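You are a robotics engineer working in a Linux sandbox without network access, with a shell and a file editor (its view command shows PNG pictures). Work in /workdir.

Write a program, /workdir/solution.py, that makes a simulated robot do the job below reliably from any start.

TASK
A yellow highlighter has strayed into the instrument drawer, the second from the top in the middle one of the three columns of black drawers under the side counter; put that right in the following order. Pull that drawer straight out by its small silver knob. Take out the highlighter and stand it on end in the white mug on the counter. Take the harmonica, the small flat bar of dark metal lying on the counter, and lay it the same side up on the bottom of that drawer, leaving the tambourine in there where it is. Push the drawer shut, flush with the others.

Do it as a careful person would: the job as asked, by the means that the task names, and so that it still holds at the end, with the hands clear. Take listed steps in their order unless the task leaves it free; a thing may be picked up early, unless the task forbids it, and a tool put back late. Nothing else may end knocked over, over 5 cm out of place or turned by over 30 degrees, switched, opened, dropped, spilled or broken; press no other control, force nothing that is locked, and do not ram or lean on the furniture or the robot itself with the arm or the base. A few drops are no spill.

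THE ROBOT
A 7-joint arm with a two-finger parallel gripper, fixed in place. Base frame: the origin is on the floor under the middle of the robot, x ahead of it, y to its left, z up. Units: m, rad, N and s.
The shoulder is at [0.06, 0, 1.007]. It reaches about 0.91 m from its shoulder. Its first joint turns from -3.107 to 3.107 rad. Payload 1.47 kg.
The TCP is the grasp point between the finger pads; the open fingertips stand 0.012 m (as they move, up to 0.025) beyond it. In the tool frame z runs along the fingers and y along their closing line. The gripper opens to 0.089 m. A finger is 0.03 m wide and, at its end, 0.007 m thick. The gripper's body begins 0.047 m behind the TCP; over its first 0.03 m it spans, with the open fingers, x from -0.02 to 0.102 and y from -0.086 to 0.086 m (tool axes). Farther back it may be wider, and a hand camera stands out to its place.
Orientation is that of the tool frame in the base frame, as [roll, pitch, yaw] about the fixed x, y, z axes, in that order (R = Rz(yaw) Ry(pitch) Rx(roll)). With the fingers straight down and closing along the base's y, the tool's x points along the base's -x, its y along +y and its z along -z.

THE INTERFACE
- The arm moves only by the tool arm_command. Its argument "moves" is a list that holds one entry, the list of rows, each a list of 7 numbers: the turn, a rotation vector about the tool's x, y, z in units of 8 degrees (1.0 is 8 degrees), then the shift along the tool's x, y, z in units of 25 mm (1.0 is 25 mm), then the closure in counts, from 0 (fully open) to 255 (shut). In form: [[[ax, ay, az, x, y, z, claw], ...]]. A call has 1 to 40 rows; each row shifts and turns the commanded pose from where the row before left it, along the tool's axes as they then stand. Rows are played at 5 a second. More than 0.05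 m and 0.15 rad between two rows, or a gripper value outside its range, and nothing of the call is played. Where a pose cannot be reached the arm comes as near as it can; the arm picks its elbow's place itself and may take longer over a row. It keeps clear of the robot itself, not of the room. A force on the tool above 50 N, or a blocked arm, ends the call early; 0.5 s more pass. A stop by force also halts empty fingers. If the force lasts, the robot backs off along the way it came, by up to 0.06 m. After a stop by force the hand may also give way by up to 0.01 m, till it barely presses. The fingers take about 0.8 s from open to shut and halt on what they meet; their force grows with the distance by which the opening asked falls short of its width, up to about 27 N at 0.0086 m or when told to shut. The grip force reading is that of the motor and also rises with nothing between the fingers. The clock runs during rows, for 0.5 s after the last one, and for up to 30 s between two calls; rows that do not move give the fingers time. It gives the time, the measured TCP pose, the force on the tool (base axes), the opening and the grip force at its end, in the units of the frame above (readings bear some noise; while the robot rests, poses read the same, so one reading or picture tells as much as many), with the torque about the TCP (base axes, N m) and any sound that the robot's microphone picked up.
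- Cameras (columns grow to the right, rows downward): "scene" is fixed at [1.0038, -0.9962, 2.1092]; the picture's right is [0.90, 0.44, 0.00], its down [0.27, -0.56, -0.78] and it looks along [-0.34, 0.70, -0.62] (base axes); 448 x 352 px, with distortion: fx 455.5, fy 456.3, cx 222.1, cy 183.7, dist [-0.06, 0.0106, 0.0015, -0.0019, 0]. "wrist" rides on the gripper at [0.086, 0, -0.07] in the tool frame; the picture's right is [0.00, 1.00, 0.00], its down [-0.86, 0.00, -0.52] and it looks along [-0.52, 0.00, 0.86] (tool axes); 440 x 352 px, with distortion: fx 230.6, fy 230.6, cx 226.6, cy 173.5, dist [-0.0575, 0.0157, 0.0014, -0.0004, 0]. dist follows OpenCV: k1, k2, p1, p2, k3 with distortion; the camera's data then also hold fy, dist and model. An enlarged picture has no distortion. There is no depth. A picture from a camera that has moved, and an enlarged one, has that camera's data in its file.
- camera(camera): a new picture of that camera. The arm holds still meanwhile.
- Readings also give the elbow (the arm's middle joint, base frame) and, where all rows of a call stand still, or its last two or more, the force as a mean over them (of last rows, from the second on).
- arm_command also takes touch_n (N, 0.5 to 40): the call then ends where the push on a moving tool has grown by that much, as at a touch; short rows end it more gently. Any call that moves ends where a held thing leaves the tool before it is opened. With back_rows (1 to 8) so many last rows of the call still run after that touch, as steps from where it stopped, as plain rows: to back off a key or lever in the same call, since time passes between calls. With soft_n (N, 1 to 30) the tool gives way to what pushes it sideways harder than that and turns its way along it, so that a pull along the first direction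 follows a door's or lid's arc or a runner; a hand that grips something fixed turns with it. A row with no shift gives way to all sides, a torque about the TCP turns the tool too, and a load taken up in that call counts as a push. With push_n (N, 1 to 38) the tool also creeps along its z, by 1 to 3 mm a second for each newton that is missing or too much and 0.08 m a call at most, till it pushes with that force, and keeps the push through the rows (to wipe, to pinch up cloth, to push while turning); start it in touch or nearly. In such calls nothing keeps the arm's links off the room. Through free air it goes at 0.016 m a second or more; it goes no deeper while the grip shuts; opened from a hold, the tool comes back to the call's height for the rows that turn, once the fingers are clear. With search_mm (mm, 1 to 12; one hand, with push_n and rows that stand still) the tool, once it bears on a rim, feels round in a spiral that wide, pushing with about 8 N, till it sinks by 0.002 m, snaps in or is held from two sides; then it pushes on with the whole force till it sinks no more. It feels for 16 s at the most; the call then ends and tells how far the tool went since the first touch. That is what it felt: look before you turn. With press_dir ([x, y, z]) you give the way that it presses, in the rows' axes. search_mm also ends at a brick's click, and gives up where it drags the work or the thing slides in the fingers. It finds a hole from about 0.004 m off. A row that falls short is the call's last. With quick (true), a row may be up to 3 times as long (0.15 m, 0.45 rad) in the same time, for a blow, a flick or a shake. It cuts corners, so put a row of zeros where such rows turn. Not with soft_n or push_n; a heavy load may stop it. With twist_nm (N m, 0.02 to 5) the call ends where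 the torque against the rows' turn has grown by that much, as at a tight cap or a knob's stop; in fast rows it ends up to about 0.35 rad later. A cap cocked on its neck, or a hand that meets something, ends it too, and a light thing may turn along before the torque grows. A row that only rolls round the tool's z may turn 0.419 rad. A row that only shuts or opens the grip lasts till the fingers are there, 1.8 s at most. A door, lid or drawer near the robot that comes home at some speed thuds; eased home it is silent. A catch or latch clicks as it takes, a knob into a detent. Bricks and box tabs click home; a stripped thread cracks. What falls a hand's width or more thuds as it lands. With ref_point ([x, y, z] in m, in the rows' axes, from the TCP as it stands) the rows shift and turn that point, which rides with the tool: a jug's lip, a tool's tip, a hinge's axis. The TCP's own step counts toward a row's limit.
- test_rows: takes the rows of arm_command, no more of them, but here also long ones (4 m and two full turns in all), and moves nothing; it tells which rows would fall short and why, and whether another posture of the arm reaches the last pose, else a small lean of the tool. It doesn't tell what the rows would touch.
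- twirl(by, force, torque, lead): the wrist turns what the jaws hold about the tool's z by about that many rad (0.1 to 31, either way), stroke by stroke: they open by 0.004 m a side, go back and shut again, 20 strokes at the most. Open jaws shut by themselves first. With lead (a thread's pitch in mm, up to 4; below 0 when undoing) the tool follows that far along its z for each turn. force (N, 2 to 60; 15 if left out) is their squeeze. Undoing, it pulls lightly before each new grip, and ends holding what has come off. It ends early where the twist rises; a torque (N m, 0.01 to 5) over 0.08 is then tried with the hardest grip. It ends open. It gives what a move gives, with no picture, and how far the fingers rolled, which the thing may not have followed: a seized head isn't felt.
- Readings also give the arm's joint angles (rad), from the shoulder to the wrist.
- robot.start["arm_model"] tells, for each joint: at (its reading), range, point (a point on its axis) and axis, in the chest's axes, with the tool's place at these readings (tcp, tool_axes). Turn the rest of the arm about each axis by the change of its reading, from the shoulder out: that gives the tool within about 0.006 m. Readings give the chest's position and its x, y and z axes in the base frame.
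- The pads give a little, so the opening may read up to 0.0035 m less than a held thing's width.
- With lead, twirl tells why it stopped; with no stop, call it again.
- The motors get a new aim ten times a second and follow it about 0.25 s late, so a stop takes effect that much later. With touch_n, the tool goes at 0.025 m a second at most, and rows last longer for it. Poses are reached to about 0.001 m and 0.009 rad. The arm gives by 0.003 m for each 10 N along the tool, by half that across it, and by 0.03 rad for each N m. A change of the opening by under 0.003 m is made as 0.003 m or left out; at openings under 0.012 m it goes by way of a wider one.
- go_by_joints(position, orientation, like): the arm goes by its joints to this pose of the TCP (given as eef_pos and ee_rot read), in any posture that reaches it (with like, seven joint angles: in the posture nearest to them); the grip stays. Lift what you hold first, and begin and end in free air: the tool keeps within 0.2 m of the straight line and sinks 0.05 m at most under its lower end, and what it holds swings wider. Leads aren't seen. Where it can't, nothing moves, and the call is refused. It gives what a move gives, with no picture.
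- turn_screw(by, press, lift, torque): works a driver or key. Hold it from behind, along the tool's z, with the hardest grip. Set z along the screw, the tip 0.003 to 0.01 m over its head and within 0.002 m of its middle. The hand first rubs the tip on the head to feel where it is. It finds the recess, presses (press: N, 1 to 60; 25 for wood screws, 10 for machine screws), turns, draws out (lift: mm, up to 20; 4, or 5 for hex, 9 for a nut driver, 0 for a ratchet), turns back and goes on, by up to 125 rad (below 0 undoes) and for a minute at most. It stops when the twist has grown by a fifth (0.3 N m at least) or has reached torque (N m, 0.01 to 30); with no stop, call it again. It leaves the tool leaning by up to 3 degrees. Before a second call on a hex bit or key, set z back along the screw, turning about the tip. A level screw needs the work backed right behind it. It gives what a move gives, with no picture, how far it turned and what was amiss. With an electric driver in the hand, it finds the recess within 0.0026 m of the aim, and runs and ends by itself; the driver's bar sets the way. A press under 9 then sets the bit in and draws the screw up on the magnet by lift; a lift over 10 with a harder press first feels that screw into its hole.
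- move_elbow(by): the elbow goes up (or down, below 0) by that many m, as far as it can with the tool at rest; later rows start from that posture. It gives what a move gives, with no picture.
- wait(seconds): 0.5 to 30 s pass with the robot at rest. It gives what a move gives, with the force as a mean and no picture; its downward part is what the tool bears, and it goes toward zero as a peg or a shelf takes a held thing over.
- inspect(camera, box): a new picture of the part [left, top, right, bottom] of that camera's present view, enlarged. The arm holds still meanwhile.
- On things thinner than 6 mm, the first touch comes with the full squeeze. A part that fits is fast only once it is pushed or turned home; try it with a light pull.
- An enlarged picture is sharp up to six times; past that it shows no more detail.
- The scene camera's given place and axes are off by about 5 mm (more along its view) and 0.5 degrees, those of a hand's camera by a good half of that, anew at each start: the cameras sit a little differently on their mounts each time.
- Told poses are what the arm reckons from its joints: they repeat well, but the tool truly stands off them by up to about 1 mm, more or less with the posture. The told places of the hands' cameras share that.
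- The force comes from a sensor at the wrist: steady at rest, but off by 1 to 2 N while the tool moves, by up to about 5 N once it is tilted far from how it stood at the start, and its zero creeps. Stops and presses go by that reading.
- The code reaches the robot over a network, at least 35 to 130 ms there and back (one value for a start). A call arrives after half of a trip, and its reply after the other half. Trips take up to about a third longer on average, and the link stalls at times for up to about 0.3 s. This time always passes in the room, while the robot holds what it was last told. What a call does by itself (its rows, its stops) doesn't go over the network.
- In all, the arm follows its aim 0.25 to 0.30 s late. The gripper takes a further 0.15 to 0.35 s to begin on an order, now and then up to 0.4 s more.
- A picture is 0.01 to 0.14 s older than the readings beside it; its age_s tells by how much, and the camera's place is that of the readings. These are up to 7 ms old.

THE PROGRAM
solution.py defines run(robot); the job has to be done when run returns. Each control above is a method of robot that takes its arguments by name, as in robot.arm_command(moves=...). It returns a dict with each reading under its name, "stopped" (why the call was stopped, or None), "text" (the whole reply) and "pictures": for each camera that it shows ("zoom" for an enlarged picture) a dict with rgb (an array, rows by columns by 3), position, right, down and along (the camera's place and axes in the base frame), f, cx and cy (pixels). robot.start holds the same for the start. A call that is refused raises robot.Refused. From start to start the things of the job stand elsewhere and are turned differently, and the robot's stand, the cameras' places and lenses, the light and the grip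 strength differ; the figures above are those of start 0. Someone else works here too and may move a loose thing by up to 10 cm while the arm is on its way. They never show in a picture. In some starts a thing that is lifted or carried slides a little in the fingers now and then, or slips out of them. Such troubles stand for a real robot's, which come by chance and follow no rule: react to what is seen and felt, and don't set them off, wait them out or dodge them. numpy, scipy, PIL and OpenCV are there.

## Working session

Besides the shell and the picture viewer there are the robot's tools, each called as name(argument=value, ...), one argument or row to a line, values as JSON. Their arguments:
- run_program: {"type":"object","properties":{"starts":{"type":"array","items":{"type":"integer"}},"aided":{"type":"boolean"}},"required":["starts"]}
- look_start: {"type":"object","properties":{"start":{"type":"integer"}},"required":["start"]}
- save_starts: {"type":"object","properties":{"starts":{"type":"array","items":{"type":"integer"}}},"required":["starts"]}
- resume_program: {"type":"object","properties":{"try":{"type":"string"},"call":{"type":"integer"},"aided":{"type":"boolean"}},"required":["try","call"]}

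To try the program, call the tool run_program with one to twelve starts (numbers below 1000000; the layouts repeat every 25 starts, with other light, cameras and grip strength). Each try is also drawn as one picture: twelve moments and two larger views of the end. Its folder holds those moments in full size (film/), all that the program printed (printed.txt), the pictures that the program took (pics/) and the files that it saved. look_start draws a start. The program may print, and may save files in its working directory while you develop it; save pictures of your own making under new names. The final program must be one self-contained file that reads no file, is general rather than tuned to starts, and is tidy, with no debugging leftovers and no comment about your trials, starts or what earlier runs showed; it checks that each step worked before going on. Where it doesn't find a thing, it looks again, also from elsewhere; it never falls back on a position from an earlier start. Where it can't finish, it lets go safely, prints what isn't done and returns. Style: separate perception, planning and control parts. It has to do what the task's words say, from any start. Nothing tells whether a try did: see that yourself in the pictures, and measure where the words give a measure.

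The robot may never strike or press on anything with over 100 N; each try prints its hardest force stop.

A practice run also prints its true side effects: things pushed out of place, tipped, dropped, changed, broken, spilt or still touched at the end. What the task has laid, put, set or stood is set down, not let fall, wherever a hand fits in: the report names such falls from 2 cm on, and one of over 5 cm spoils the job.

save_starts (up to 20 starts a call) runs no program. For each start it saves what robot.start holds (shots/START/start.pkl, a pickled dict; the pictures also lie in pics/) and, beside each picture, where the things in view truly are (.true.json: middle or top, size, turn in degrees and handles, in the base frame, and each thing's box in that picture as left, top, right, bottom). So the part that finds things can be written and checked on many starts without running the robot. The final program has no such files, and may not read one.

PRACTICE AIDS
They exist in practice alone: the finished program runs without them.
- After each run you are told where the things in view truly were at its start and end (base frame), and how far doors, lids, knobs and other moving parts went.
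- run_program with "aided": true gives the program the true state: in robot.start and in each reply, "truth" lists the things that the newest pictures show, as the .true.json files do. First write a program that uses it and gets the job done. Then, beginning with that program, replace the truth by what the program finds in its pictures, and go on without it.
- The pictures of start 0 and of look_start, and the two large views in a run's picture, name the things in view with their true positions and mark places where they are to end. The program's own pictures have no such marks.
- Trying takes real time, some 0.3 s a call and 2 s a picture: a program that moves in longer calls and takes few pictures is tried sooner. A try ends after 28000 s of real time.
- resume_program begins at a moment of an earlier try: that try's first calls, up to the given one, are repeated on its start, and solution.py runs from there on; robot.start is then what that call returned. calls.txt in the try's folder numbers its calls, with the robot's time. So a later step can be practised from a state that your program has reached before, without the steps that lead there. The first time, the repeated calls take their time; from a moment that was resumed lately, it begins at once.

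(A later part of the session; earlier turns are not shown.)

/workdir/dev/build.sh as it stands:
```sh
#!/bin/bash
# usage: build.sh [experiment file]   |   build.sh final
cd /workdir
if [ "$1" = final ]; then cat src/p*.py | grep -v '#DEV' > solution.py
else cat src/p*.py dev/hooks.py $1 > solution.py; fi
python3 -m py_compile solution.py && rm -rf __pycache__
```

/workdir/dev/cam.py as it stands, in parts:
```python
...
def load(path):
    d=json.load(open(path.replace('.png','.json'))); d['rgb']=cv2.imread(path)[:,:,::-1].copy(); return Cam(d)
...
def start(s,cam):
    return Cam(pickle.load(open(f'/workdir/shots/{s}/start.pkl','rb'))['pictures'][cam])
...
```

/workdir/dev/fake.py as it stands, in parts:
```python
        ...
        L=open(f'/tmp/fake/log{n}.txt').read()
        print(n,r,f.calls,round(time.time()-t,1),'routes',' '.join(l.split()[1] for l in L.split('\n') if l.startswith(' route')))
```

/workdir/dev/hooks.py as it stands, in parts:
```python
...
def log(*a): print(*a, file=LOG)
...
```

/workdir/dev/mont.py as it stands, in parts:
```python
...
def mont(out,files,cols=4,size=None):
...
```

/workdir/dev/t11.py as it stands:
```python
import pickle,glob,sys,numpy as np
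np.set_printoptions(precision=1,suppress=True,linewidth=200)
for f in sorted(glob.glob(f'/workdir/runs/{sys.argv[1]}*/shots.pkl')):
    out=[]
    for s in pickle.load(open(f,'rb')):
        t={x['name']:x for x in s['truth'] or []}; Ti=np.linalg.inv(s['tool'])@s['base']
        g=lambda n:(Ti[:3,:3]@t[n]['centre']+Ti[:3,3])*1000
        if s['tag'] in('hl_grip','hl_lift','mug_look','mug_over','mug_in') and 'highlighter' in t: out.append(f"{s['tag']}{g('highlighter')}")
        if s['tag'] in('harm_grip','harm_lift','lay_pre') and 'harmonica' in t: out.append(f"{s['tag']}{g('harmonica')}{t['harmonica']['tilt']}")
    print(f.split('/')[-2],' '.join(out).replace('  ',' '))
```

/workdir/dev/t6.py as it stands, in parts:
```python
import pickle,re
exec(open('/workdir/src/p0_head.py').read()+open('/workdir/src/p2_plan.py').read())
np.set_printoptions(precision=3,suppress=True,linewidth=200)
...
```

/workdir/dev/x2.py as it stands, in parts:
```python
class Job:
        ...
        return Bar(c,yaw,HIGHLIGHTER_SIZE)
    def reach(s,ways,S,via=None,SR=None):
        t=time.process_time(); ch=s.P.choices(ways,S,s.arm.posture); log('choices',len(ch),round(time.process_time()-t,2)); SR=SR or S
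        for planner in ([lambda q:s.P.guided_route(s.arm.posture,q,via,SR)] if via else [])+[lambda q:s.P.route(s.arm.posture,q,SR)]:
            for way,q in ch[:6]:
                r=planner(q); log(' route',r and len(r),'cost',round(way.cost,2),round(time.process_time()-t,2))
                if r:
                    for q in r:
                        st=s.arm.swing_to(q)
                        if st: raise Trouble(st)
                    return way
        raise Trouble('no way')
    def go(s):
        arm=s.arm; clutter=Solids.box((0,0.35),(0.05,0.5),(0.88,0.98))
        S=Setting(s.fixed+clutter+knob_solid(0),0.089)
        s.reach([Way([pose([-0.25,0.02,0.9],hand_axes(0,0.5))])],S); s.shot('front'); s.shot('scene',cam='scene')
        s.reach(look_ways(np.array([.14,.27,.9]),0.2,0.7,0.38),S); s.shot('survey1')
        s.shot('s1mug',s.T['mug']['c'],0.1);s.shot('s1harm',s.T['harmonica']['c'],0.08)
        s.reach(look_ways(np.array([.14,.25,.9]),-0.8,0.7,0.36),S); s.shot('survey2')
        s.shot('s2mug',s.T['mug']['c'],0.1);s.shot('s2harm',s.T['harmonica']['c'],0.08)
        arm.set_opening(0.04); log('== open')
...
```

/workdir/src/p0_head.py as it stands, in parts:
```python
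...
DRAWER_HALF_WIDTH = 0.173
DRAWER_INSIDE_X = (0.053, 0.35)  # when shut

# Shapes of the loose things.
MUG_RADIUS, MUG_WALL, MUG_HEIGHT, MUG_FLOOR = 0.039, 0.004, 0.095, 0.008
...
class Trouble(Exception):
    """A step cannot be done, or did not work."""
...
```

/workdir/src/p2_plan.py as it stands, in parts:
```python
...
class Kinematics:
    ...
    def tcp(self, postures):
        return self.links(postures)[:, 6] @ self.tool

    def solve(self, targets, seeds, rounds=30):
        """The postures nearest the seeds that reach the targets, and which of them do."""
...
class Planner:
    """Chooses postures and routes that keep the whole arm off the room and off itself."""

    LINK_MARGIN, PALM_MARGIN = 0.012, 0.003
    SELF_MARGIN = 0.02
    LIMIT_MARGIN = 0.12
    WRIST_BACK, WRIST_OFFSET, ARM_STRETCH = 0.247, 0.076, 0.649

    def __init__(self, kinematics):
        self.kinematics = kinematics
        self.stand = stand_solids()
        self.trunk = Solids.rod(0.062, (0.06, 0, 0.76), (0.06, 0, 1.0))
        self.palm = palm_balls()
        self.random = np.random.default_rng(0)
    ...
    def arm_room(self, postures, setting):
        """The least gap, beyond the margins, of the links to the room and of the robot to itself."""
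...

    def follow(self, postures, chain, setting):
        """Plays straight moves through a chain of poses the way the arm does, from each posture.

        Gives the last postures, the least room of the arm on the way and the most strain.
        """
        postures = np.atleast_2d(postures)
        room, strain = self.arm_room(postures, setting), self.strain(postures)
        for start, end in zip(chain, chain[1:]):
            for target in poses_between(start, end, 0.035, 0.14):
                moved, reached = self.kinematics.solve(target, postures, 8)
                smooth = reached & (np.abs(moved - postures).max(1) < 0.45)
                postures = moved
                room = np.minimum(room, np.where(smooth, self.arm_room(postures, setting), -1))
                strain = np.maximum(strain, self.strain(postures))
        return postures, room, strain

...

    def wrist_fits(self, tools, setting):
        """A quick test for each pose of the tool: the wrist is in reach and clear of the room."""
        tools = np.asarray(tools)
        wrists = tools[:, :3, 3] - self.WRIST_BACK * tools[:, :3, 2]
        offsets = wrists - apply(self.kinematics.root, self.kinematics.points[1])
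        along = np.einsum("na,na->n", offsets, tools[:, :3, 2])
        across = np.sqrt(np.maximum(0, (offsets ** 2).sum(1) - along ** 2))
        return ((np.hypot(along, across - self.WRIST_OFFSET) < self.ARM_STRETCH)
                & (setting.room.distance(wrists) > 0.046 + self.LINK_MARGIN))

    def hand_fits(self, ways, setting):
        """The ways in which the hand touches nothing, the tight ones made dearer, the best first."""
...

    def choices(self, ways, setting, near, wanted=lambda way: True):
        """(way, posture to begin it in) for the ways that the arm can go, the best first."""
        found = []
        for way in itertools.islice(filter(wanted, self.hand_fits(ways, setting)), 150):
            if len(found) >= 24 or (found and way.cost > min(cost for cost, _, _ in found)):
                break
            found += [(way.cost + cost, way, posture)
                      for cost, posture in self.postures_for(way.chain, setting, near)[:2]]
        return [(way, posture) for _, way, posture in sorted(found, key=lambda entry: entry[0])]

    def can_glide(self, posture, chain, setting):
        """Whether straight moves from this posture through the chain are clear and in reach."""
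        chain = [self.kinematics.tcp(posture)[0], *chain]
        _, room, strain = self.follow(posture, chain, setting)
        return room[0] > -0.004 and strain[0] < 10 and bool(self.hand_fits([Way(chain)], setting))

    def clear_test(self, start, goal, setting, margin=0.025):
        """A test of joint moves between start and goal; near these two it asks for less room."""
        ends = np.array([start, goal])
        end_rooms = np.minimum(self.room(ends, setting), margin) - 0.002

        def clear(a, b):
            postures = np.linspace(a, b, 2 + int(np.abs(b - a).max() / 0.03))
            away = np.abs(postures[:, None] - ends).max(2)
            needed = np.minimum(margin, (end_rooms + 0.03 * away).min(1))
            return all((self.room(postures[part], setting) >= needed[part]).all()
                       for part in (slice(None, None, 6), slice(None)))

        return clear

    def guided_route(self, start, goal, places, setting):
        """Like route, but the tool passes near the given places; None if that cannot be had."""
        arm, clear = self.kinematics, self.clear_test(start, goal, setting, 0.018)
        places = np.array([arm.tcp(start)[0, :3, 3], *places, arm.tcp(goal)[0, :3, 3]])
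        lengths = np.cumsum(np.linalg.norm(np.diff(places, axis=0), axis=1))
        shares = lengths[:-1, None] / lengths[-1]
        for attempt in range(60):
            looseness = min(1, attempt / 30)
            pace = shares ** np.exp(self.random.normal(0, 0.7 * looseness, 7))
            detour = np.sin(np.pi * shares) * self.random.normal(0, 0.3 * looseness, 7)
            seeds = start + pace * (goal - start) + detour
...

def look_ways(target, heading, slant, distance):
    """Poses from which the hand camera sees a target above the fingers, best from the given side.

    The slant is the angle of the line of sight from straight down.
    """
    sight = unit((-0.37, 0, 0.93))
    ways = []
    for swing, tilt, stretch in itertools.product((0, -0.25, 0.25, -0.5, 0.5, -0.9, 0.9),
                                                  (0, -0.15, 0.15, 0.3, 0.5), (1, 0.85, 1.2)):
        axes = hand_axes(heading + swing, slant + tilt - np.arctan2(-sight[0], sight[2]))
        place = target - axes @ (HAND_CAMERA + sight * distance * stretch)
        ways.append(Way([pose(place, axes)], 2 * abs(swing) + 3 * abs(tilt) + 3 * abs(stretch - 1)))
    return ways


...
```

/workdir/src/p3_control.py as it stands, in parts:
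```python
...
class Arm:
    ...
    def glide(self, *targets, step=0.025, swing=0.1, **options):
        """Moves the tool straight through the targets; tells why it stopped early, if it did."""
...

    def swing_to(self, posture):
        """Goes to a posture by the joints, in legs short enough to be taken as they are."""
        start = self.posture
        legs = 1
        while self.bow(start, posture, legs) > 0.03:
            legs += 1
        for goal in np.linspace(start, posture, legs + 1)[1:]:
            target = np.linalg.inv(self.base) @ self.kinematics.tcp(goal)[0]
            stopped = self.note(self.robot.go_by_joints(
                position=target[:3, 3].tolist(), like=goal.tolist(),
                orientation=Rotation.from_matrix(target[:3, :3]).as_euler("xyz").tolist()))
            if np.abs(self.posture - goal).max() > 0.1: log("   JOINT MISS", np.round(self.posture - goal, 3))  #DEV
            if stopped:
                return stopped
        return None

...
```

```bash
cd /workdir; cp -r src src_v1; python3 - <<'E'
s=open('src/p2_plan.py').read()
a=s.index("    def follow(self, postures, chain, setting):")
b=s.index("    def wrist_fits(self")
s=s[:a]+'''    def follow(self, postures, targets, spare):
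        """Plays a straight move from each posture to its target, the way the arm does.

        spare(postures) tells how much room they have beyond what they need. Gives the last
        postures and a cost for each move, which is infinite where it is blocked or out of reach.
        """
        postures = np.array(np.atleast_2d(postures))
        starts = self.kinematics.tcp(postures)
        shifts = targets[..., :3, 3] - starts[:, :3, 3]
        turns = Rotation.from_matrix(targets[..., :3, :3] @ starts[:, :3, :3].transpose(0, 2, 1)).as_rotvec()
        counts = np.ceil(np.maximum(np.linalg.norm(shifts, axis=1) / 0.03,
                                    np.linalg.norm(turns, axis=1) / 0.12) + 1e-9)
        costs = np.zeros(len(postures))
        for row in itertools.count(1):
            live = np.flatnonzero((row <= counts) & np.isfinite(costs))
            if not len(live):
                return postures, costs
            share, aims = row / counts[live, None], starts[live]
            aims[:, :3, 3] += share * shifts[live]
            aims[:, :3, :3] = Rotation.from_rotvec(share * turns[live]).as_matrix() @ aims[:, :3, :3]
            moved, reached = self.kinematics.solve(aims, postures[live], 8)
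            room, strain = spare(moved), self.strain(moved)
            good = (reached & (np.abs(moved - postures[live]).max(1) < 0.4) & (room > 0)
                    & (strain < np.maximum(10, self.strain(postures[live]))))
            cost = strain + 2 * np.maximum(0, 1 - room / 0.03) ** 2
            costs[live] = np.where(good, np.maximum(costs[live], cost), np.inf)
            postures[live] = moved

    def follow_chain(self, postures, chains, setting):
        """The cost of going on from each posture through its chain, with the hand's room left out."""
        postures, costs = np.array(np.atleast_2d(postures)), np.zeros(len(np.atleast_2d(postures)))
        chains = np.broadcast_to(chains, (len(postures), *np.shape(chains)[-3:]))
        for corner in range(chains.shape[1]):
            live = np.isfinite(costs)
            if live.any():
                postures[live], cost = self.follow(postures[live], chains[live, corner],
                                                   lambda moved: self.arm_room(moved, setting))
                costs[live] = np.maximum(costs[live], cost)
        return costs

    def postures_for(self, chain, setting, near, count=60):
        """Postures to begin a chain of straight moves in, as (cost, posture), the best first."""
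        seeds = np.vstack([near, self.seeds(chain[0], count)])
        postures, reached = self.kinematics.solve(chain[0], seeds)
        postures = postures[reached]
        if not len(postures):
            return []
        costs = self.follow_chain(postures, chain, setting) + 0.15 * np.linalg.norm(postures - near, axis=1)
        return [(costs[i], postures[i]) for i in np.argsort(costs) if costs[i] < 10]

'''+s[b:]
a=s.index("    def choices(self, ways")
b=s.index("def look_ways(")
s=s[:a]+'''    def choices(self, ways, setting, near, wanted=lambda way: True):
        """(way, posture to begin it in) for the ways that the arm can go, the best first."""
        found, kinds = [], 0
        for way in itertools.islice(filter(wanted, self.hand_fits(ways, setting)), 150):
            if kinds >= 10 or (found and way.cost > min(cost for cost, _, _ in found)):
                break
            postures = self.postures_for(way.chain, setting, near)[:6]
            found += [(way.cost + cost, way, posture) for cost, posture in postures]
            kinds += bool(postures)
        return [(way, posture) for _, way, posture in sorted(found, key=lambda entry: entry[0])]

    def transit_spare(self, start, goals, setting):
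        """The room that postures have to spare on a route; less is asked for near its two ends."""
        arm = self.kinematics
        ends = np.concatenate([arm.tcp(start), goals])
        marks = np.array([(0, 0, 0), (0.09, 0, -0.08), (0, 0, -0.15)])
        end_marks = marks @ ends[:, :3, :3].transpose(0, 2, 1) + ends[:, None, :3, 3]
        floors = np.zeros(len(ends))
        floors[0] = min(0, self.room(start, setting)[0]) - 0.001

        def spare(postures):
            tools = arm.tcp(postures)
            now = marks @ tools[:, :3, :3].transpose(0, 2, 1) + tools[:, None, :3, 3]
            away = np.linalg.norm(now[:, None] - end_marks, axis=-1).max(2)
            needed = np.minimum(self.TRANSIT_MARGIN, (floors + 0.15 * away).min(1))
            return self.room(postures, setting) - needed

        return spare

    def route(self, start, choices, setting, transit, places=None):
        """Clear straight moves to the beginning of one of the chosen ways, as (way, poses), or None.

        The setting holds for the way, transit for getting there. The tool passes near the places,
        if some are given.
        """
        spare = self.transit_spare(start, np.array([way.chain[0] for way, _ in choices]), transit)
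        plans = [(0, 0.0)] if places is None else []
        for looseness in (0.3, 0.6, 1.0, 1.0, 1.4):
            plans += [(stops, looseness) for stops in ((1, 2, 3) if places is None else (len(places),))]
        best = (np.inf, None)
        for number, (stops, looseness) in enumerate(plans):
            best = min(best, self.try_routes(start, choices, setting, spare, places, stops, looseness),
                       key=lambda entry: entry[0])
            if best[0] < choices[0][0].cost + 1.5 + 0.6 * number:
                break
        return best[1]

    def try_routes(self, start, choices, setting, spare, places, stops, looseness):
        """Sends a swarm of routes from stop to stop, breeding the clear ones; gives (cost, the best)."""
        arm, noise = self.kinematics, self.random.normal
        count = 80 if stops else len(choices)
        picks = np.arange(count) % len(choices)
        chains = np.array([way.chain for way, _ in choices])
        goals = np.array([posture for _, posture in choices])
        postures, costs = np.tile(start, (count, 1)), np.zeros(count)
        paths = np.zeros((count, 0, 4, 4))
        for stop in range(stops + 1):
            if stop == stops:
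                targets = chains[picks, 0]
            else:
                pace = np.minimum(1, np.exp(noise(0, 0.6 * looseness, (count, 7))) / (stops - stop + 1))
                targets = arm.tcp(postures + pace * (goals[picks] - postures)
                                  + noise(0, 0.35 * looseness, (count, 7)))
                if places is None:
                    pull = self.random.uniform(0, looseness, (count, 1)).clip(0, 1)
                    targets[:, :3, 3] += pull * (self.random.uniform(*OPEN_SPACE, (count, 3)) - targets[:, :3, 3])
                else:
                    targets[:, :3, 3] = places[stop] + noise(0, 0.02 * looseness, (count, 3))
            moved, cost = self.follow(postures, targets, spare)
            costs = costs + 0.4 * cost + 0.1 * np.linalg.norm(moved - postures, axis=1)
            postures, paths = moved, np.concatenate([paths, targets[:, None]], 1)
            kept = np.flatnonzero(np.isfinite(costs))
            if not len(kept):
                return np.inf, None
            if stop < stops:
                kept = np.resize(kept[np.argsort(costs[kept])][:count // 2], count)
            postures, costs, paths, picks = postures[kept], costs[kept], paths[kept], picks[kept]
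        costs += self.follow_chain(postures, chains[picks], setting) + [choices[pick][0].cost for pick in picks]
        best = np.argmin(costs)
        return costs[best], ((choices[picks[best]][0], list(paths[best])) if costs[best] < np.inf else None)

    def still_clear(self, posture, poses, way, setting, transit):
        """Whether the rest of a route, and the way after it, can be gone from this posture."""
        spare = self.transit_spare(posture, np.array(way.chain[:1]), transit)
        for target in poses:
            posture, cost = self.follow(posture, target, lambda moved: spare(moved) + 0.005)
            if cost[0] == np.inf:
                return False
        return self.follow_chain(posture, way.chain, setting)[0] < np.inf


'''+s[b:]
s=s.replace("    SELF_MARGIN = 0.02\n","    SELF_MARGIN, TRANSIT_MARGIN = 0.02, 0.018\n")
open('src/p2_plan.py','w').write(s)
h=open('src/p0_head.py').read()
h=h.replace("DRAWER_INSIDE_X = (0.053, 0.35)  # when shut\n","DRAWER_INSIDE_X = (0.053, 0.35)  # when shut\nOPEN_SPACE = ((-0.3, -0.05, 0.8), (-0.1, 0.35, 1.08))  # corners of the free air before the counter\n")
open('src/p0_head.py','w').write(h)
c=open('src/p3_control.py').read()
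c=c[:c.index("    def swing_to(self")].rstrip()+"\n\n\n"
open('src/p3_control.py','w').write(c)
x=open('dev/x2.py').read()
a=x.index("    def reach(s,"); b=x.index("    def go(s):")
x=x[:a]+'''    def reach(s,ways,S,via=None,SR=None):
        t=time.process_time(); ch=s.P.choices(ways,S,s.arm.posture); log('choices',len(ch),round(time.process_time()-t,2)); SR=SR or S
        if not ch: raise Trouble('no choice')
        for attempt in range(6):
            r=via and s.P.route(s.arm.posture,ch,S,SR,np.array(via)) or s.P.route(s.arm.posture,ch,S,SR); via=None
            log(' route',r and len(r[1]),r and round(r[0].cost,2),round(time.process_time()-t,2))
            if not r: break
            way,poses=r
            while poses:
                T=poses.pop(0); q0=s.arm.posture; qp,_=s.P.follow(q0,T,lambda m:np.ones(len(m)))
                st=s.arm.glide(T); log('LEG',list(q0),list(s.arm.posture),'dev',(s.arm.posture-qp[0]).round(2))
                if st: log('STOP',st); break
                if not s.P.still_clear(s.arm.posture,poses,way,S,SR): log('REPLAN'); break
            else: return way
        raise Trouble('no way')
'''+x[b:]
open('dev/x2.py','w').write(x)
f=open('dev/fake.py').read()
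f=f.replace("""' '.join(l.split()[1] for l in L.split('\\n') if l.startswith(' route')))""","""' '.join(l.split()[1]+'/'+l.split()[-1] for l in L.split('\\n') if l.startswith(' route')),L.count('REPLAN'))""")
open('dev/fake.py','w').write(f)
E
dev/build.sh dev/x2.py; cd dev; export OMP_NUM_THREADS=1; (python3 fake.py 0 1 2 3 4 5 6 7 & python3 fake.py 8 9 10 11 12 13 14; wait)
```

```text
8 ok 58 10.1 routes 3/1.07 3/0.8 1/0.17 2/1.36 2/0.28 2/0.32 4/1.28 2/0.49 4/1.24 3/0.62 0
9 ok 60 11.7 routes 2/0.45 4/1.66 2/0.31 2/1.3 4/0.73 1/0.1 4/1.29 2/0.78 4/1.03 3/1.0 0
10 ok 57 7.9 routes 2/0.43 1/0.19 2/0.2 2/0.33 3/1.04 2/0.3 1/0.15 4/0.95 2/0.48 4/1.35 3/0.63 1
11 ok 55 8.3 routes 3/0.87 1/0.17 2/0.69 3/1.57 2/0.3 1/0.07 4/1.0 2/0.34 3/0.93 2/0.46 0
12 ok 58 11.0 routes 3/1.09 2/0.36 2/0.6 2/1.23 2/0.25 1/0.07 4/1.55 3/0.97 4/1.78 3/0.79 0
13 ok 57 8.0 routes 2/0.32 3/0.86 1/0.09 2/0.61 2/0.3 1/0.19 4/0.82 2/0.49 4/1.03 4/1.32 0
14 ok 55 10.0 routes 2/0.32 1/0.1 2/0.58 3/0.86 2/0.22 1/0.09 4/1.41 2/1.15 4/1.93 2/0.49 0
0 ok 55 10.8 routes 1/0.08 1/0.28 2/0.41 2/1.42 3/0.56 1/0.28 4/1.91 2/0.9 4/1.04 3/1.2 0
1 ok 55 7.7 routes 2/0.46 1/0.24 2/0.69 4/1.3 2/0.33 1/0.11 4/1.26 1/0.19 4/0.49 2/0.52 0
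2 ok 60 11.4 routes 2/0.35 1/0.19 3/0.41 4/2.09 2/0.24 4/1.36 4/1.37 2/0.93 4/1.11 2/0.48 0
3 ok 54 7.7 routes 3/0.65 1/0.19 2/0.48 2/1.08 2/0.2 1/0.06 4/1.42 1/0.11 4/1.16 2/0.55 0
4   File "<string>", line 842, in reachTrouble('no choice') 39 6.0 routes 2/0.29 2/0.5 2/0.47 2/0.63 2/0.41 1/0.09 4/0.93 2/1.06 0
5 ok 55 5.5 routes 2/0.14 1/0.1 2/0.43 4/1.19 2/0.19 1/0.07 4/0.62 1/0.18 4/0.61 2/0.35 0
6 ok 60 11.4 routes 2/0.37 3/1.7 3/0.88 3/0.56 2/0.26 1/0.16 4/1.8 4/1.47 4/1.66 2/0.29 0
7   File "<string>", line 842, in reachTrouble('no choice') 44 6.8 routes 4/0.53 2/0.18 2/0.47 3/0.72 2/0.19 1/0.06 4/1.15 4/1.72 0
```

run_program(
  starts=[37,34,39,38],
  aided=true,
)

```text
start 37: the program ran to its end; ended at 180 s after 86 calls; force stops 0; side effects: none; picture: runs/012_start37/film.png
truly, at the start (base frame, m): centre second drawer middle [0.71, 0.327, 0.547], slid to 0.0 (shut 0.0, open 0.26); mug middle [0.472, 0.656, 0.927], turned 155.0 degrees; harmonica middle [0.57, 0.375, 0.89], turned 124.0 degrees; lid middle [0.691, 0.245, 1.137], turned -45.0 degrees
truly, at the end (base frame, m): centre second drawer middle [0.71, 0.327, 0.547], slid to -0.0 (shut 0.0, open 0.26); highlighter middle [0.488, 0.649, 0.955], turned 72.0 degrees; mug middle [0.472, 0.656, 0.927], turned 155.0 degrees; centre first drawer middle [0.71, 0.328, 0.725], slid to 0.0 (shut 0.0, open 0.26); centre third drawer middle [0.71, 0.327, 0.369], slid to 0.0 (shut 0.0, open 0.26); water jug middle [0.69, 0.246, 1.01], turned -45.0 degrees; microphone channel fader middle [0.774, 0.089, 0.939], slid to -0.0 (shut 0.0, open 0.056); pick jar middle [0.836, 0.278, 0.905], turned -45.0 degrees; guitar channel fader middle [0.797, 0.068, 0.939], slid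 to -0.0 (shut 0.0, open 0.056); lid middle [0.836, 0.278, 0.927], turned -45.0 degrees; keys channel fader middle [0.819, 0.047, 0.939], slid to -0.0 (shut 0.0, open 0.056); computer channel fader middle [0.842, 0.026, 0.939], slid to -0.0 (shut 0.0, open 0.056); corner second drawer middle [0.43, 0.606, 0.547], slid to 0.0 (shut 0.0, open 0.26); desk-side second drawer middle [0.989, 0.048, 0.547], slid to 0.0 (shut 0.0, open 0.26)
truly, parts that move: centre second drawer slides from 0 (shut) to 260 (open) mm: 0 at the start, 0 to 260 on the way, -0 at the end; microphone channel fader slides from 0 (shut) to 56 (open) mm: -0 at the start, -0 to -0 on the way, -0 at the end; guitar channel fader slides from 0 (shut) to 56 (open) mm: -0 at the start, -0 to -0 on the way, -0 at the end; keys channel fader slides from 0 (shut) to 56 (open) mm: -0 at the start, -0 to -0 on the way, -0 at the end; computer channel fader slides from 0 (shut) to 56 (open) mm: -0 at the start, -0 to -0 on the way, -0 at the end; centre first drawer slides from 0 (shut) to 260 (open) mm: 0 at the start, 0 to 0 on the way, 0 at the end; aux channel fader slides from 0 (shut) to 56 (open) mm: -0 at the start, -0 to -0 on the way, -0 at the end; keys send knob turns from 0 (shut) to 270 (open) degrees: 135 at the start, 135 to 135 on the way, 135 at the end

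start 34: the program ran to its end; ended at 183 s after 89 calls; force stops 0; side effects: none; picture: runs/012_start34/film.png
truly, at the start (base frame, m): centre second drawer middle [0.71, 0.327, 0.547], slid to 0.0 (shut 0.0, open 0.26); mug middle [0.458, 0.419, 0.927], turned -120.0 degrees; harmonica middle [0.608, 0.474, 0.89], turned 38.0 degrees
truly, at the end (base frame, m): centre second drawer middle [0.71, 0.327, 0.547], slid to -0.0 (shut 0.0, open 0.26); highlighter middle [0.47, 0.436, 0.955], turned 46.0 degrees; mug middle [0.458, 0.419, 0.927], turned -120.0 degrees; harmonica middle [0.644, 0.375, 0.514], turned 135.0 degrees; centre first drawer middle [0.711, 0.328, 0.725], slid to 0.0 (shut 0.0, open 0.26); centre third drawer middle [0.71, 0.327, 0.369], slid to 0.0 (shut 0.0, open 0.26); water jug middle [0.69, 0.246, 1.01], turned -45.0 degrees; microphone channel fader middle [0.774, 0.089, 0.939], slid to -0.0 (shut 0.0, open 0.056); pick jar middle [0.837, 0.278, 0.905], turned -45.0 degrees; guitar channel fader middle [0.797, 0.068, 0.939], slid to -0.0 (shut 0.0, open 0.056); lid middle [0.837, 0.278, 0.927], turned -45.0 degrees; microphone pan knob middle [0.837, 0.158, 0.951], turned to 135.0 degrees (shut 0.0, open 270.0); keys channel fader middle [0.819, 0.047, 0.939], slid to -0.0 (shut 0.0, open 0.056); guitar pan knob middle [0.86, 0.137, 0.951], turned to 135.0 degrees (shut 0.0, open 270.0); microphone send knob middle [0.857, 0.18, 0.957], turned to 135.0 degrees (shut 0.0, open 270.0); computer channel fader middle [0.842, 0.026, 0.939], slid to -0.0 (shut 0.0, open 0.056)
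truly, parts that move: centre second drawer slides from 0 (shut) to 260 (open) mm: 0 at the start, 0 to 260 on the way, -0 at the end; microphone channel fader slides from 0 (shut) to 56 (open) mm: -0 at the start, -0 to -0 on the way, -0 at the end; guitar channel fader slides from 0 (shut) to 56 (open) mm: -0 at the start, -0 to -0 on the way, -0 at the end; keys channel fader slides from 0 (shut) to 56 (open) mm: -0 at the start, -0 to -0 on the way, -0 at the end; computer channel fader slides from 0 (shut) to 56 (open) mm: -0 at the start, -0 to -0 on the way, -0 at the end; centre first drawer slides from 0 (shut) to 260 (open) mm: 0 at the start, 0 to 0 on the way, 0 at the end; microphone pan knob turns from 0 (shut) to 270 (open) degrees: 135 at the start, 135 to 135 on the way, 135 at the end; microphone send knob turns from 0 (shut) to 270 (open) degrees: 135 at the start, 135 to 135 on the way, 135 at the end

start 39: the program ran to its end; ended at 171 s after 84 calls; force stops 0; side effects: none; picture: runs/012_start39/film.png
truly, at the start (base frame, m): centre second drawer middle [0.471, 0.533, 0.547], slid to 0.0 (shut 0.0, open 0.26); mug middle [0.095, 0.579, 0.927], turned -179.0 degrees; harmonica middle [0.291, 0.601, 0.89], turned -155.0 degrees; lid middle [0.516, 0.462, 1.137], turned 0.0 degrees; water jug middle [0.514, 0.462, 1.01], turned 0.0 degrees
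truly, at the end (base frame, m): centre second drawer middle [0.471, 0.533, 0.547], slid to -0.0 (shut 0.0, open 0.26); highlighter middle [0.115, 0.58, 0.955], turned 105.0 degrees; mug middle [0.095, 0.579, 0.927], turned -178.0 degrees; harmonica middle [0.38, 0.58, 0.514], turned -90.0 degrees; centre first drawer middle [0.471, 0.534, 0.725], slid to 0.0 (shut 0.0, open 0.26); centre third drawer middle [0.471, 0.533, 0.369], slid to 0.0 (shut 0.0, open 0.26); water jug middle [0.514, 0.462, 1.01], turned 0.0 degrees; microphone channel fader middle [0.684, 0.41, 0.939], slid to -0.0 (shut 0.0, open 0.056); pick jar middle [0.595, 0.588, 0.905], turned 0.0 degrees; guitar channel fader middle [0.715, 0.411, 0.939], slid to -0.0 (shut 0.0, open 0.056); lid middle [0.595, 0.588, 0.927], turned 0.0 degrees; keys channel fader middle [0.746, 0.413, 0.939], slid to -0.0 (shut 0.0, open 0.056); computer channel fader middle [0.777, 0.414, 0.939], slid to -0.0 (shut 0.0, open 0.056)
truly, parts that move: centre second drawer slides from 0 (shut) to 260 (open) mm: 0 at the start, 0 to 260 on the way, -0 at the end; microphone channel fader slides from 0 (shut) to 56 (open) mm: -0 at the start, -0 to -0 on the way, -0 at the end; guitar channel fader slides from 0 (shut) to 56 (open) mm: -0 at the start, -0 to -0 on the way, -0 at the end; keys channel fader slides from 0 (shut) to 56 (open) mm: -0 at the start, -0 to -0 on the way, -0 at the end; computer channel fader slides from 0 (shut) to 56 (open) mm: -0 at the start, -0 to -0 on the way, -0 at the end; centre first drawer slides from 0 (shut) to 260 (open) mm: 0 at the start, 0 to 0 on the way, 0 at the end; desk lamp button slides from 0 (shut) to 2 (open) mm: -0 at the start, -0 to -0 on the way, -0 at the end;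 corner first drawer slides from 0 (shut) to 260 (open) mm: 0 at the start, 0 to 0 on the way, 0 at the end

start 38: the program ran to its end; ended at 169 s after 86 calls; force stops 0; side effects: none; picture: runs/012_start38/film.png
truly, at the start (base frame, m): centre second drawer middle [0.674, 0.292, 0.547], slid to 0.0 (shut 0.0, open 0.26); mug middle [0.417, 0.466, 0.927], turned 58.0 degrees; harmonica middle [0.566, 0.504, 0.89], turned -169.0 degrees; lid middle [0.656, 0.21, 1.137], turned -45.0 degrees; water jug middle [0.655, 0.211, 1.01], turned -45.0 degrees
truly, at the end (base frame, m): centre second drawer middle [0.674, 0.292, 0.547], slid to 0.0 (shut 0.0, open 0.26); highlighter middle [0.408, 0.449, 0.955], turned 56.0 degrees; mug middle [0.417, 0.466, 0.927], turned 58.0 degrees; harmonica middle [0.602, 0.368, 0.514], turned -45.0 degrees; centre first drawer middle [0.675, 0.292, 0.725], slid to 0.0 (shut 0.0, open 0.26); centre third drawer middle [0.674, 0.292, 0.369], slid to 0.0 (shut 0.0, open 0.26); water jug middle [0.655, 0.211, 1.01], turned -45.0 degrees; microphone channel fader middle [0.738, 0.054, 0.939], slid to -0.0 (shut 0.0, open 0.056); pick jar middle [0.801, 0.243, 0.905], turned -45.0 degrees; guitar channel fader middle [0.761, 0.033, 0.939], slid to -0.0 (shut 0.0, open 0.056); lid middle [0.801, 0.243, 0.927], turned -45.0 degrees; microphone pan knob middle [0.801, 0.122, 0.951], turned to 135.0 degrees (shut 0.0, open 270.0); keys channel fader middle [0.784, 0.012, 0.939], slid to -0.0 (shut 0.0, open 0.056); microphone send knob middle [0.822, 0.145, 0.957], turned to 135.0 degrees (shut 0.0, open 270.0); guitar pan knob middle [0.824, 0.102, 0.951], turned to 135.0 degrees (shut 0.0, open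 270.0); computer channel fader middle [0.807, -0.009, 0.939], slid to -0.0 (shut 0.0, open 0.056)
truly, parts that move: centre second drawer slides from 0 (shut) to 260 (open) mm: 0 at the start, 0 to 260 on the way, 0 at the end; microphone channel fader slides from 0 (shut) to 56 (open) mm: -0 at the start, -0 to -0 on the way, -0 at the end; guitar channel fader slides from 0 (shut) to 56 (open) mm: -0 at the start, -0 to -0 on the way, -0 at the end; keys channel fader slides from 0 (shut) to 56 (open) mm: -0 at the start, -0 to -0 on the way, -0 at the end; computer channel fader slides from 0 (shut) to 56 (open) mm: -0 at the start, -0 to -0 on the way, -0 at the end; microphone pan knob turns from 0 (shut) to 270 (open) degrees: 135 at the start, 135 to 135 on the way, 135 at the end; centre first drawer slides from 0 (shut) to 260 (open) mm: 0 at the start, 0 to 0 on the way, 0 at the end; desk lamp button slides from 0 (shut) to 2 (open) mm: -0 at the start, -0 to -0 on the way, -0 at the end
```

```bash
cd /workdir; for d in runs/012*; do echo $d; grep -E '^LEG|REPLAN|STOP|^==' $d/log.txt | sed -E 's/^LEG.*dev//' | python3 -c "
import sys,numpy as np
o=[]
for l in sys.stdin:
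    l=l.strip()
    o.append('%.2f'%np.abs(np.array(l.strip('[]').split(),float)).max() if l.startswith('[') else l)
print(' '.join(o))"; done; python3 dev/t11.py 012
```

```text
runs/012_start34
0.04 0.05 0.02 0.04 0.01 0.01 0.00 0.07 == open 0.04 0.01 0.06 0.03 0.03 0.04 0.03 == highlighter 0.02 0.01 0.02 0.01 0.01 == harmonica 0.04 REPLAN 0.03 0.05 0.03 0.01 0.05 0.09 == shut 0.03 0.03
runs/012_start37
0.03 0.06 0.11 0.01 0.01 0.01 0.01 == open 0.04 0.05 0.02 0.01 == highlighter 0.03 REPLAN 0.01 0.02 0.08 0.02 0.00 0.01 0.02 == harmonica 0.02 0.01 0.02 0.02 0.04 == shut 0.02 0.01
runs/012_start38
0.01 0.00 0.01 0.15 0.02 0.03 == open 0.03 0.02 0.04 0.01 == highlighter 0.01 0.03 0.03 0.03 0.01 == harmonica 0.01 0.00 0.02 0.02 0.06 0.02 0.01 0.03 == shut 0.01 0.01 0.01
runs/012_start39
0.04 0.02 0.03 0.01 0.02 == open 0.01 0.05 0.03 0.01 0.01 0.02 == highlighter 0.01 0.03 0.02 0.03 0.01 == harmonica 0.03 0.04 0.03 0.01 0.01 0.04 == shut 0.04 0.01
012_start34 hl_grip[36.9 -0.1 23.8] hl_lift[36.4 0.1 24.3] mug_look[36.2 0.3 24.2] mug_over[37.1 -0.4 23.4] mug_in[36. -0.5 23.7] harm_grip[-23.4 -0.6 11.1]0 harm_lift[-23.8 -0.  11.3]0 lay_pre[-23.5 -0.5 11.5]0
012_start37 hl_grip[32.5 -0.2 25.8] hl_lift[32.8 -0.8 25.4] mug_look[33.2 1. 26.4] mug_over[33.  0.9 25.3] mug_in[32.9 0.8 25.4] harm_grip[-0.1 -0.3 24.2]0 harm_lift[-0.  0.3 23.9]0 lay_pre[-1.  0.3 24.7]0
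012_start38 hl_grip[38.  0.9 23.5] hl_lift[37.9 0.7 23.2] mug_look[37.3 -0.5 23.9] mug_over[38.2 -0.2 23.9] mug_in[38.4 -0.7 24.1] harm_grip[-0.  0.4 22.2]0 harm_lift[ 0.3 0.3 22.1]0 lay_pre[-0.6 -0. 23. ]1
012_start39 hl_grip[36.5 -0.4 22.7] hl_lift[37.4 0.4 22.9] mug_look[37.2 -0.2 23.1] mug_over[37.1 0.2 23.1] mug_in[37.5 -0.1 23.2] harm_grip[ 0.1 -0.2 22.1]0 harm_lift[-0.2 -0.2 21.3]1 lay_pre[ 0.  0.4 21.2]1
```

```bash
cd /workdir; cat dev/mont.py; python3 - <<'E'
import sys,pickle,cv2,numpy as np
sys.path.insert(0,'dev')
from mont import mont
ims=[]
for n in (0,7,14,11):
    s=pickle.load(open(f'shots/{n}/start.pkl','rb'))
    ims+= [s['pictures'][c]['rgb'][:,:,::-1].copy() for c in ('scene','wrist')]
for r in ('011_start0','012_start39','011_start36','012_start38'):
    ims+=[s['pic']['rgb'][:,:,::-1].copy() for s in pickle.load(open(f'runs/{r}/shots.pkl','rb')) if s['tag']=='front']
mont('pics/m.png',ims,4,380)
E
```

```text
import sys,cv2,numpy as np
def mont(out,files,cols=4,size=None):
    ims=[cv2.imread(f) if isinstance(f,str) else f for f in files]
    if size: ims=[cv2.resize(i,None,fx=size/i.shape[1],fy=size/i.shape[1],interpolation=cv2.INTER_AREA if size<i.shape[1] else cv2.INTER_CUBIC) for i in ims]
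    h=max(i.shape[0] for i in ims); w=max(i.shape[1] for i in ims)
    rows=(len(ims)+cols-1)//cols
    o=np.zeros((rows*h,cols*w,3),np.uint8)
    for n,i in enumerate(ims):
        y,x=n//cols*h,n%cols*w
        o[y:y+i.shape[0],x:x+i.shape[1]]=i
        if isinstance(files[n],str): cv2.putText(o,'/'.join(files[n].split('/')[-3::2])[:-4][-24:],(x+3,y+12),0,0.4,(0,255,255),1)
    cv2.imwrite(out,o)
if __name__=='__main__':
    mont(sys.argv[1],sys.argv[4:],int(sys.argv[2]),int(sys.argv[3]))
```

View /workdir/pics/m.png

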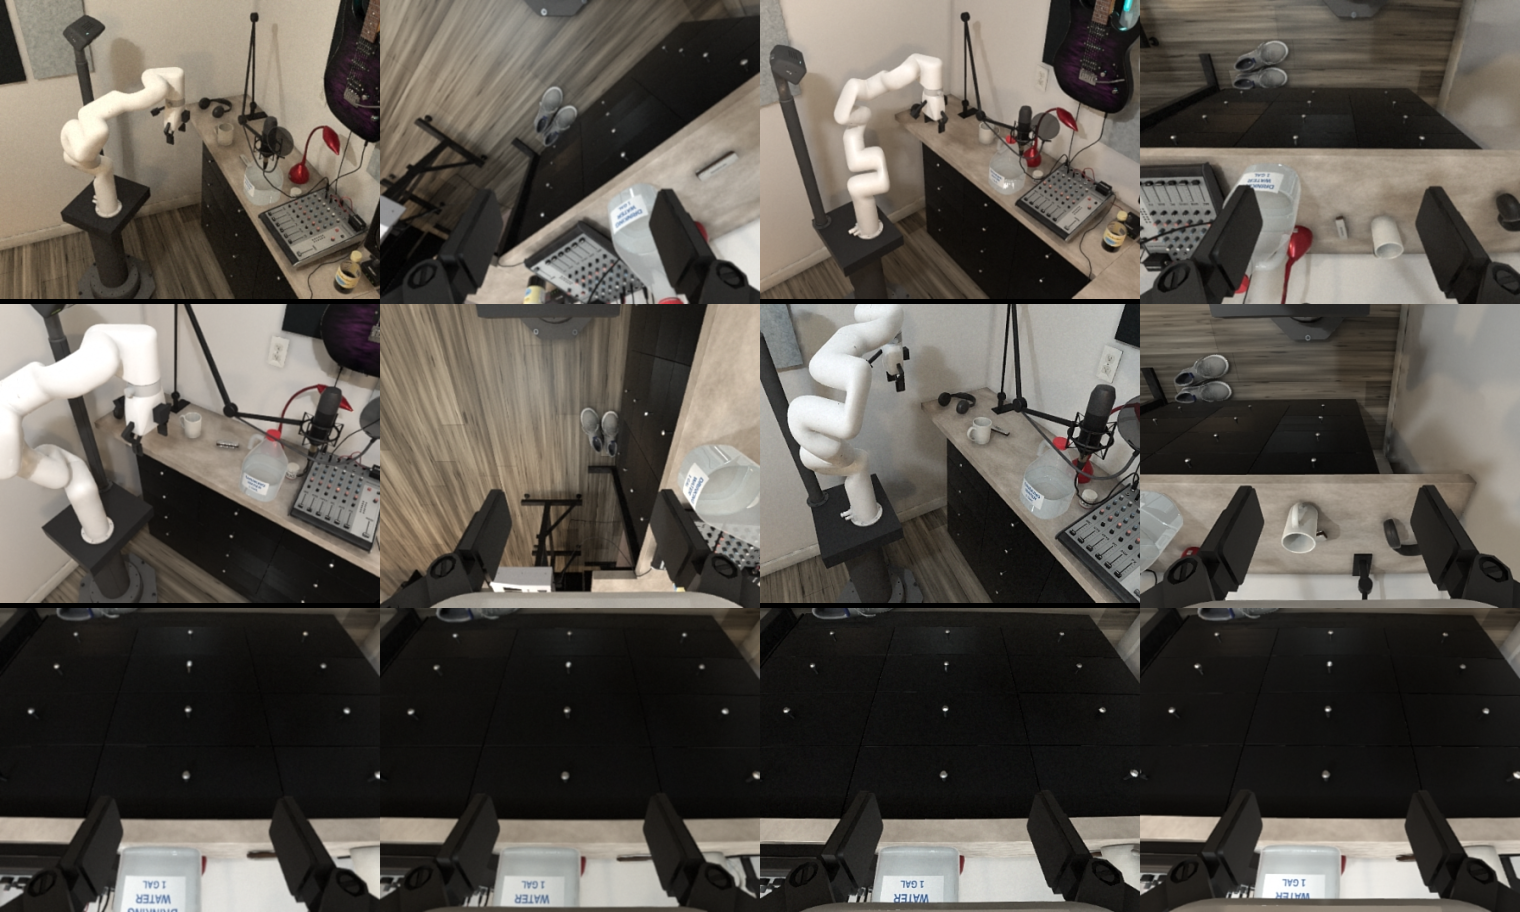

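save_starts(
  starts=[25,26,27,28,29,30,31,32,33,34,35,36,37,38,39,54,57,61,64,89],
)

```text
shots/25: start.pkl, pics/000_scene.true.json, pics/000_wrist.true.json
shots/26: start.pkl, pics/000_scene.true.json, pics/000_wrist.true.json
shots/27: start.pkl, pics/000_scene.true.json, pics/000_wrist.true.json
shots/28: start.pkl, pics/000_scene.true.json, pics/000_wrist.true.json
shots/29: start.pkl, pics/000_scene.true.json, pics/000_wrist.true.json
shots/30: start.pkl, pics/000_scene.true.json, pics/000_wrist.true.json
shots/31: start.pkl, pics/000_scene.true.json, pics/000_wrist.true.json
shots/32: start.pkl, pics/000_scene.true.json, pics/000_wrist.true.json
shots/33: start.pkl, pics/000_scene.true.json, pics/000_wrist.true.json
shots/34: start.pkl, pics/000_scene.true.json, pics/000_wrist.true.json
shots/35: start.pkl, pics/000_scene.true.json, pics/000_wrist.true.json
shots/36: start.pkl, pics/000_scene.true.json, pics/000_wrist.true.json
shots/37: start.pkl, pics/000_scene.true.json, pics/000_wrist.true.json
shots/38: start.pkl, pics/000_scene.true.json, pics/000_wrist.true.json
shots/39: start.pkl, pics/000_scene.true.json, pics/000_wrist.true.json
shots/54: start.pkl, pics/000_scene.true.json, pics/000_wrist.true.json
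shots/57: start.pkl, pics/000_scene.true.json, pics/000_wrist.true.json
shots/61: start.pkl, pics/000_scene.true.json, pics/000_wrist.true.json
shots/64: start.pkl, pics/000_scene.true.json, pics/000_wrist.true.json
shots/89: start.pkl, pics/000_scene.true.json, pics/000_wrist.true.json
```

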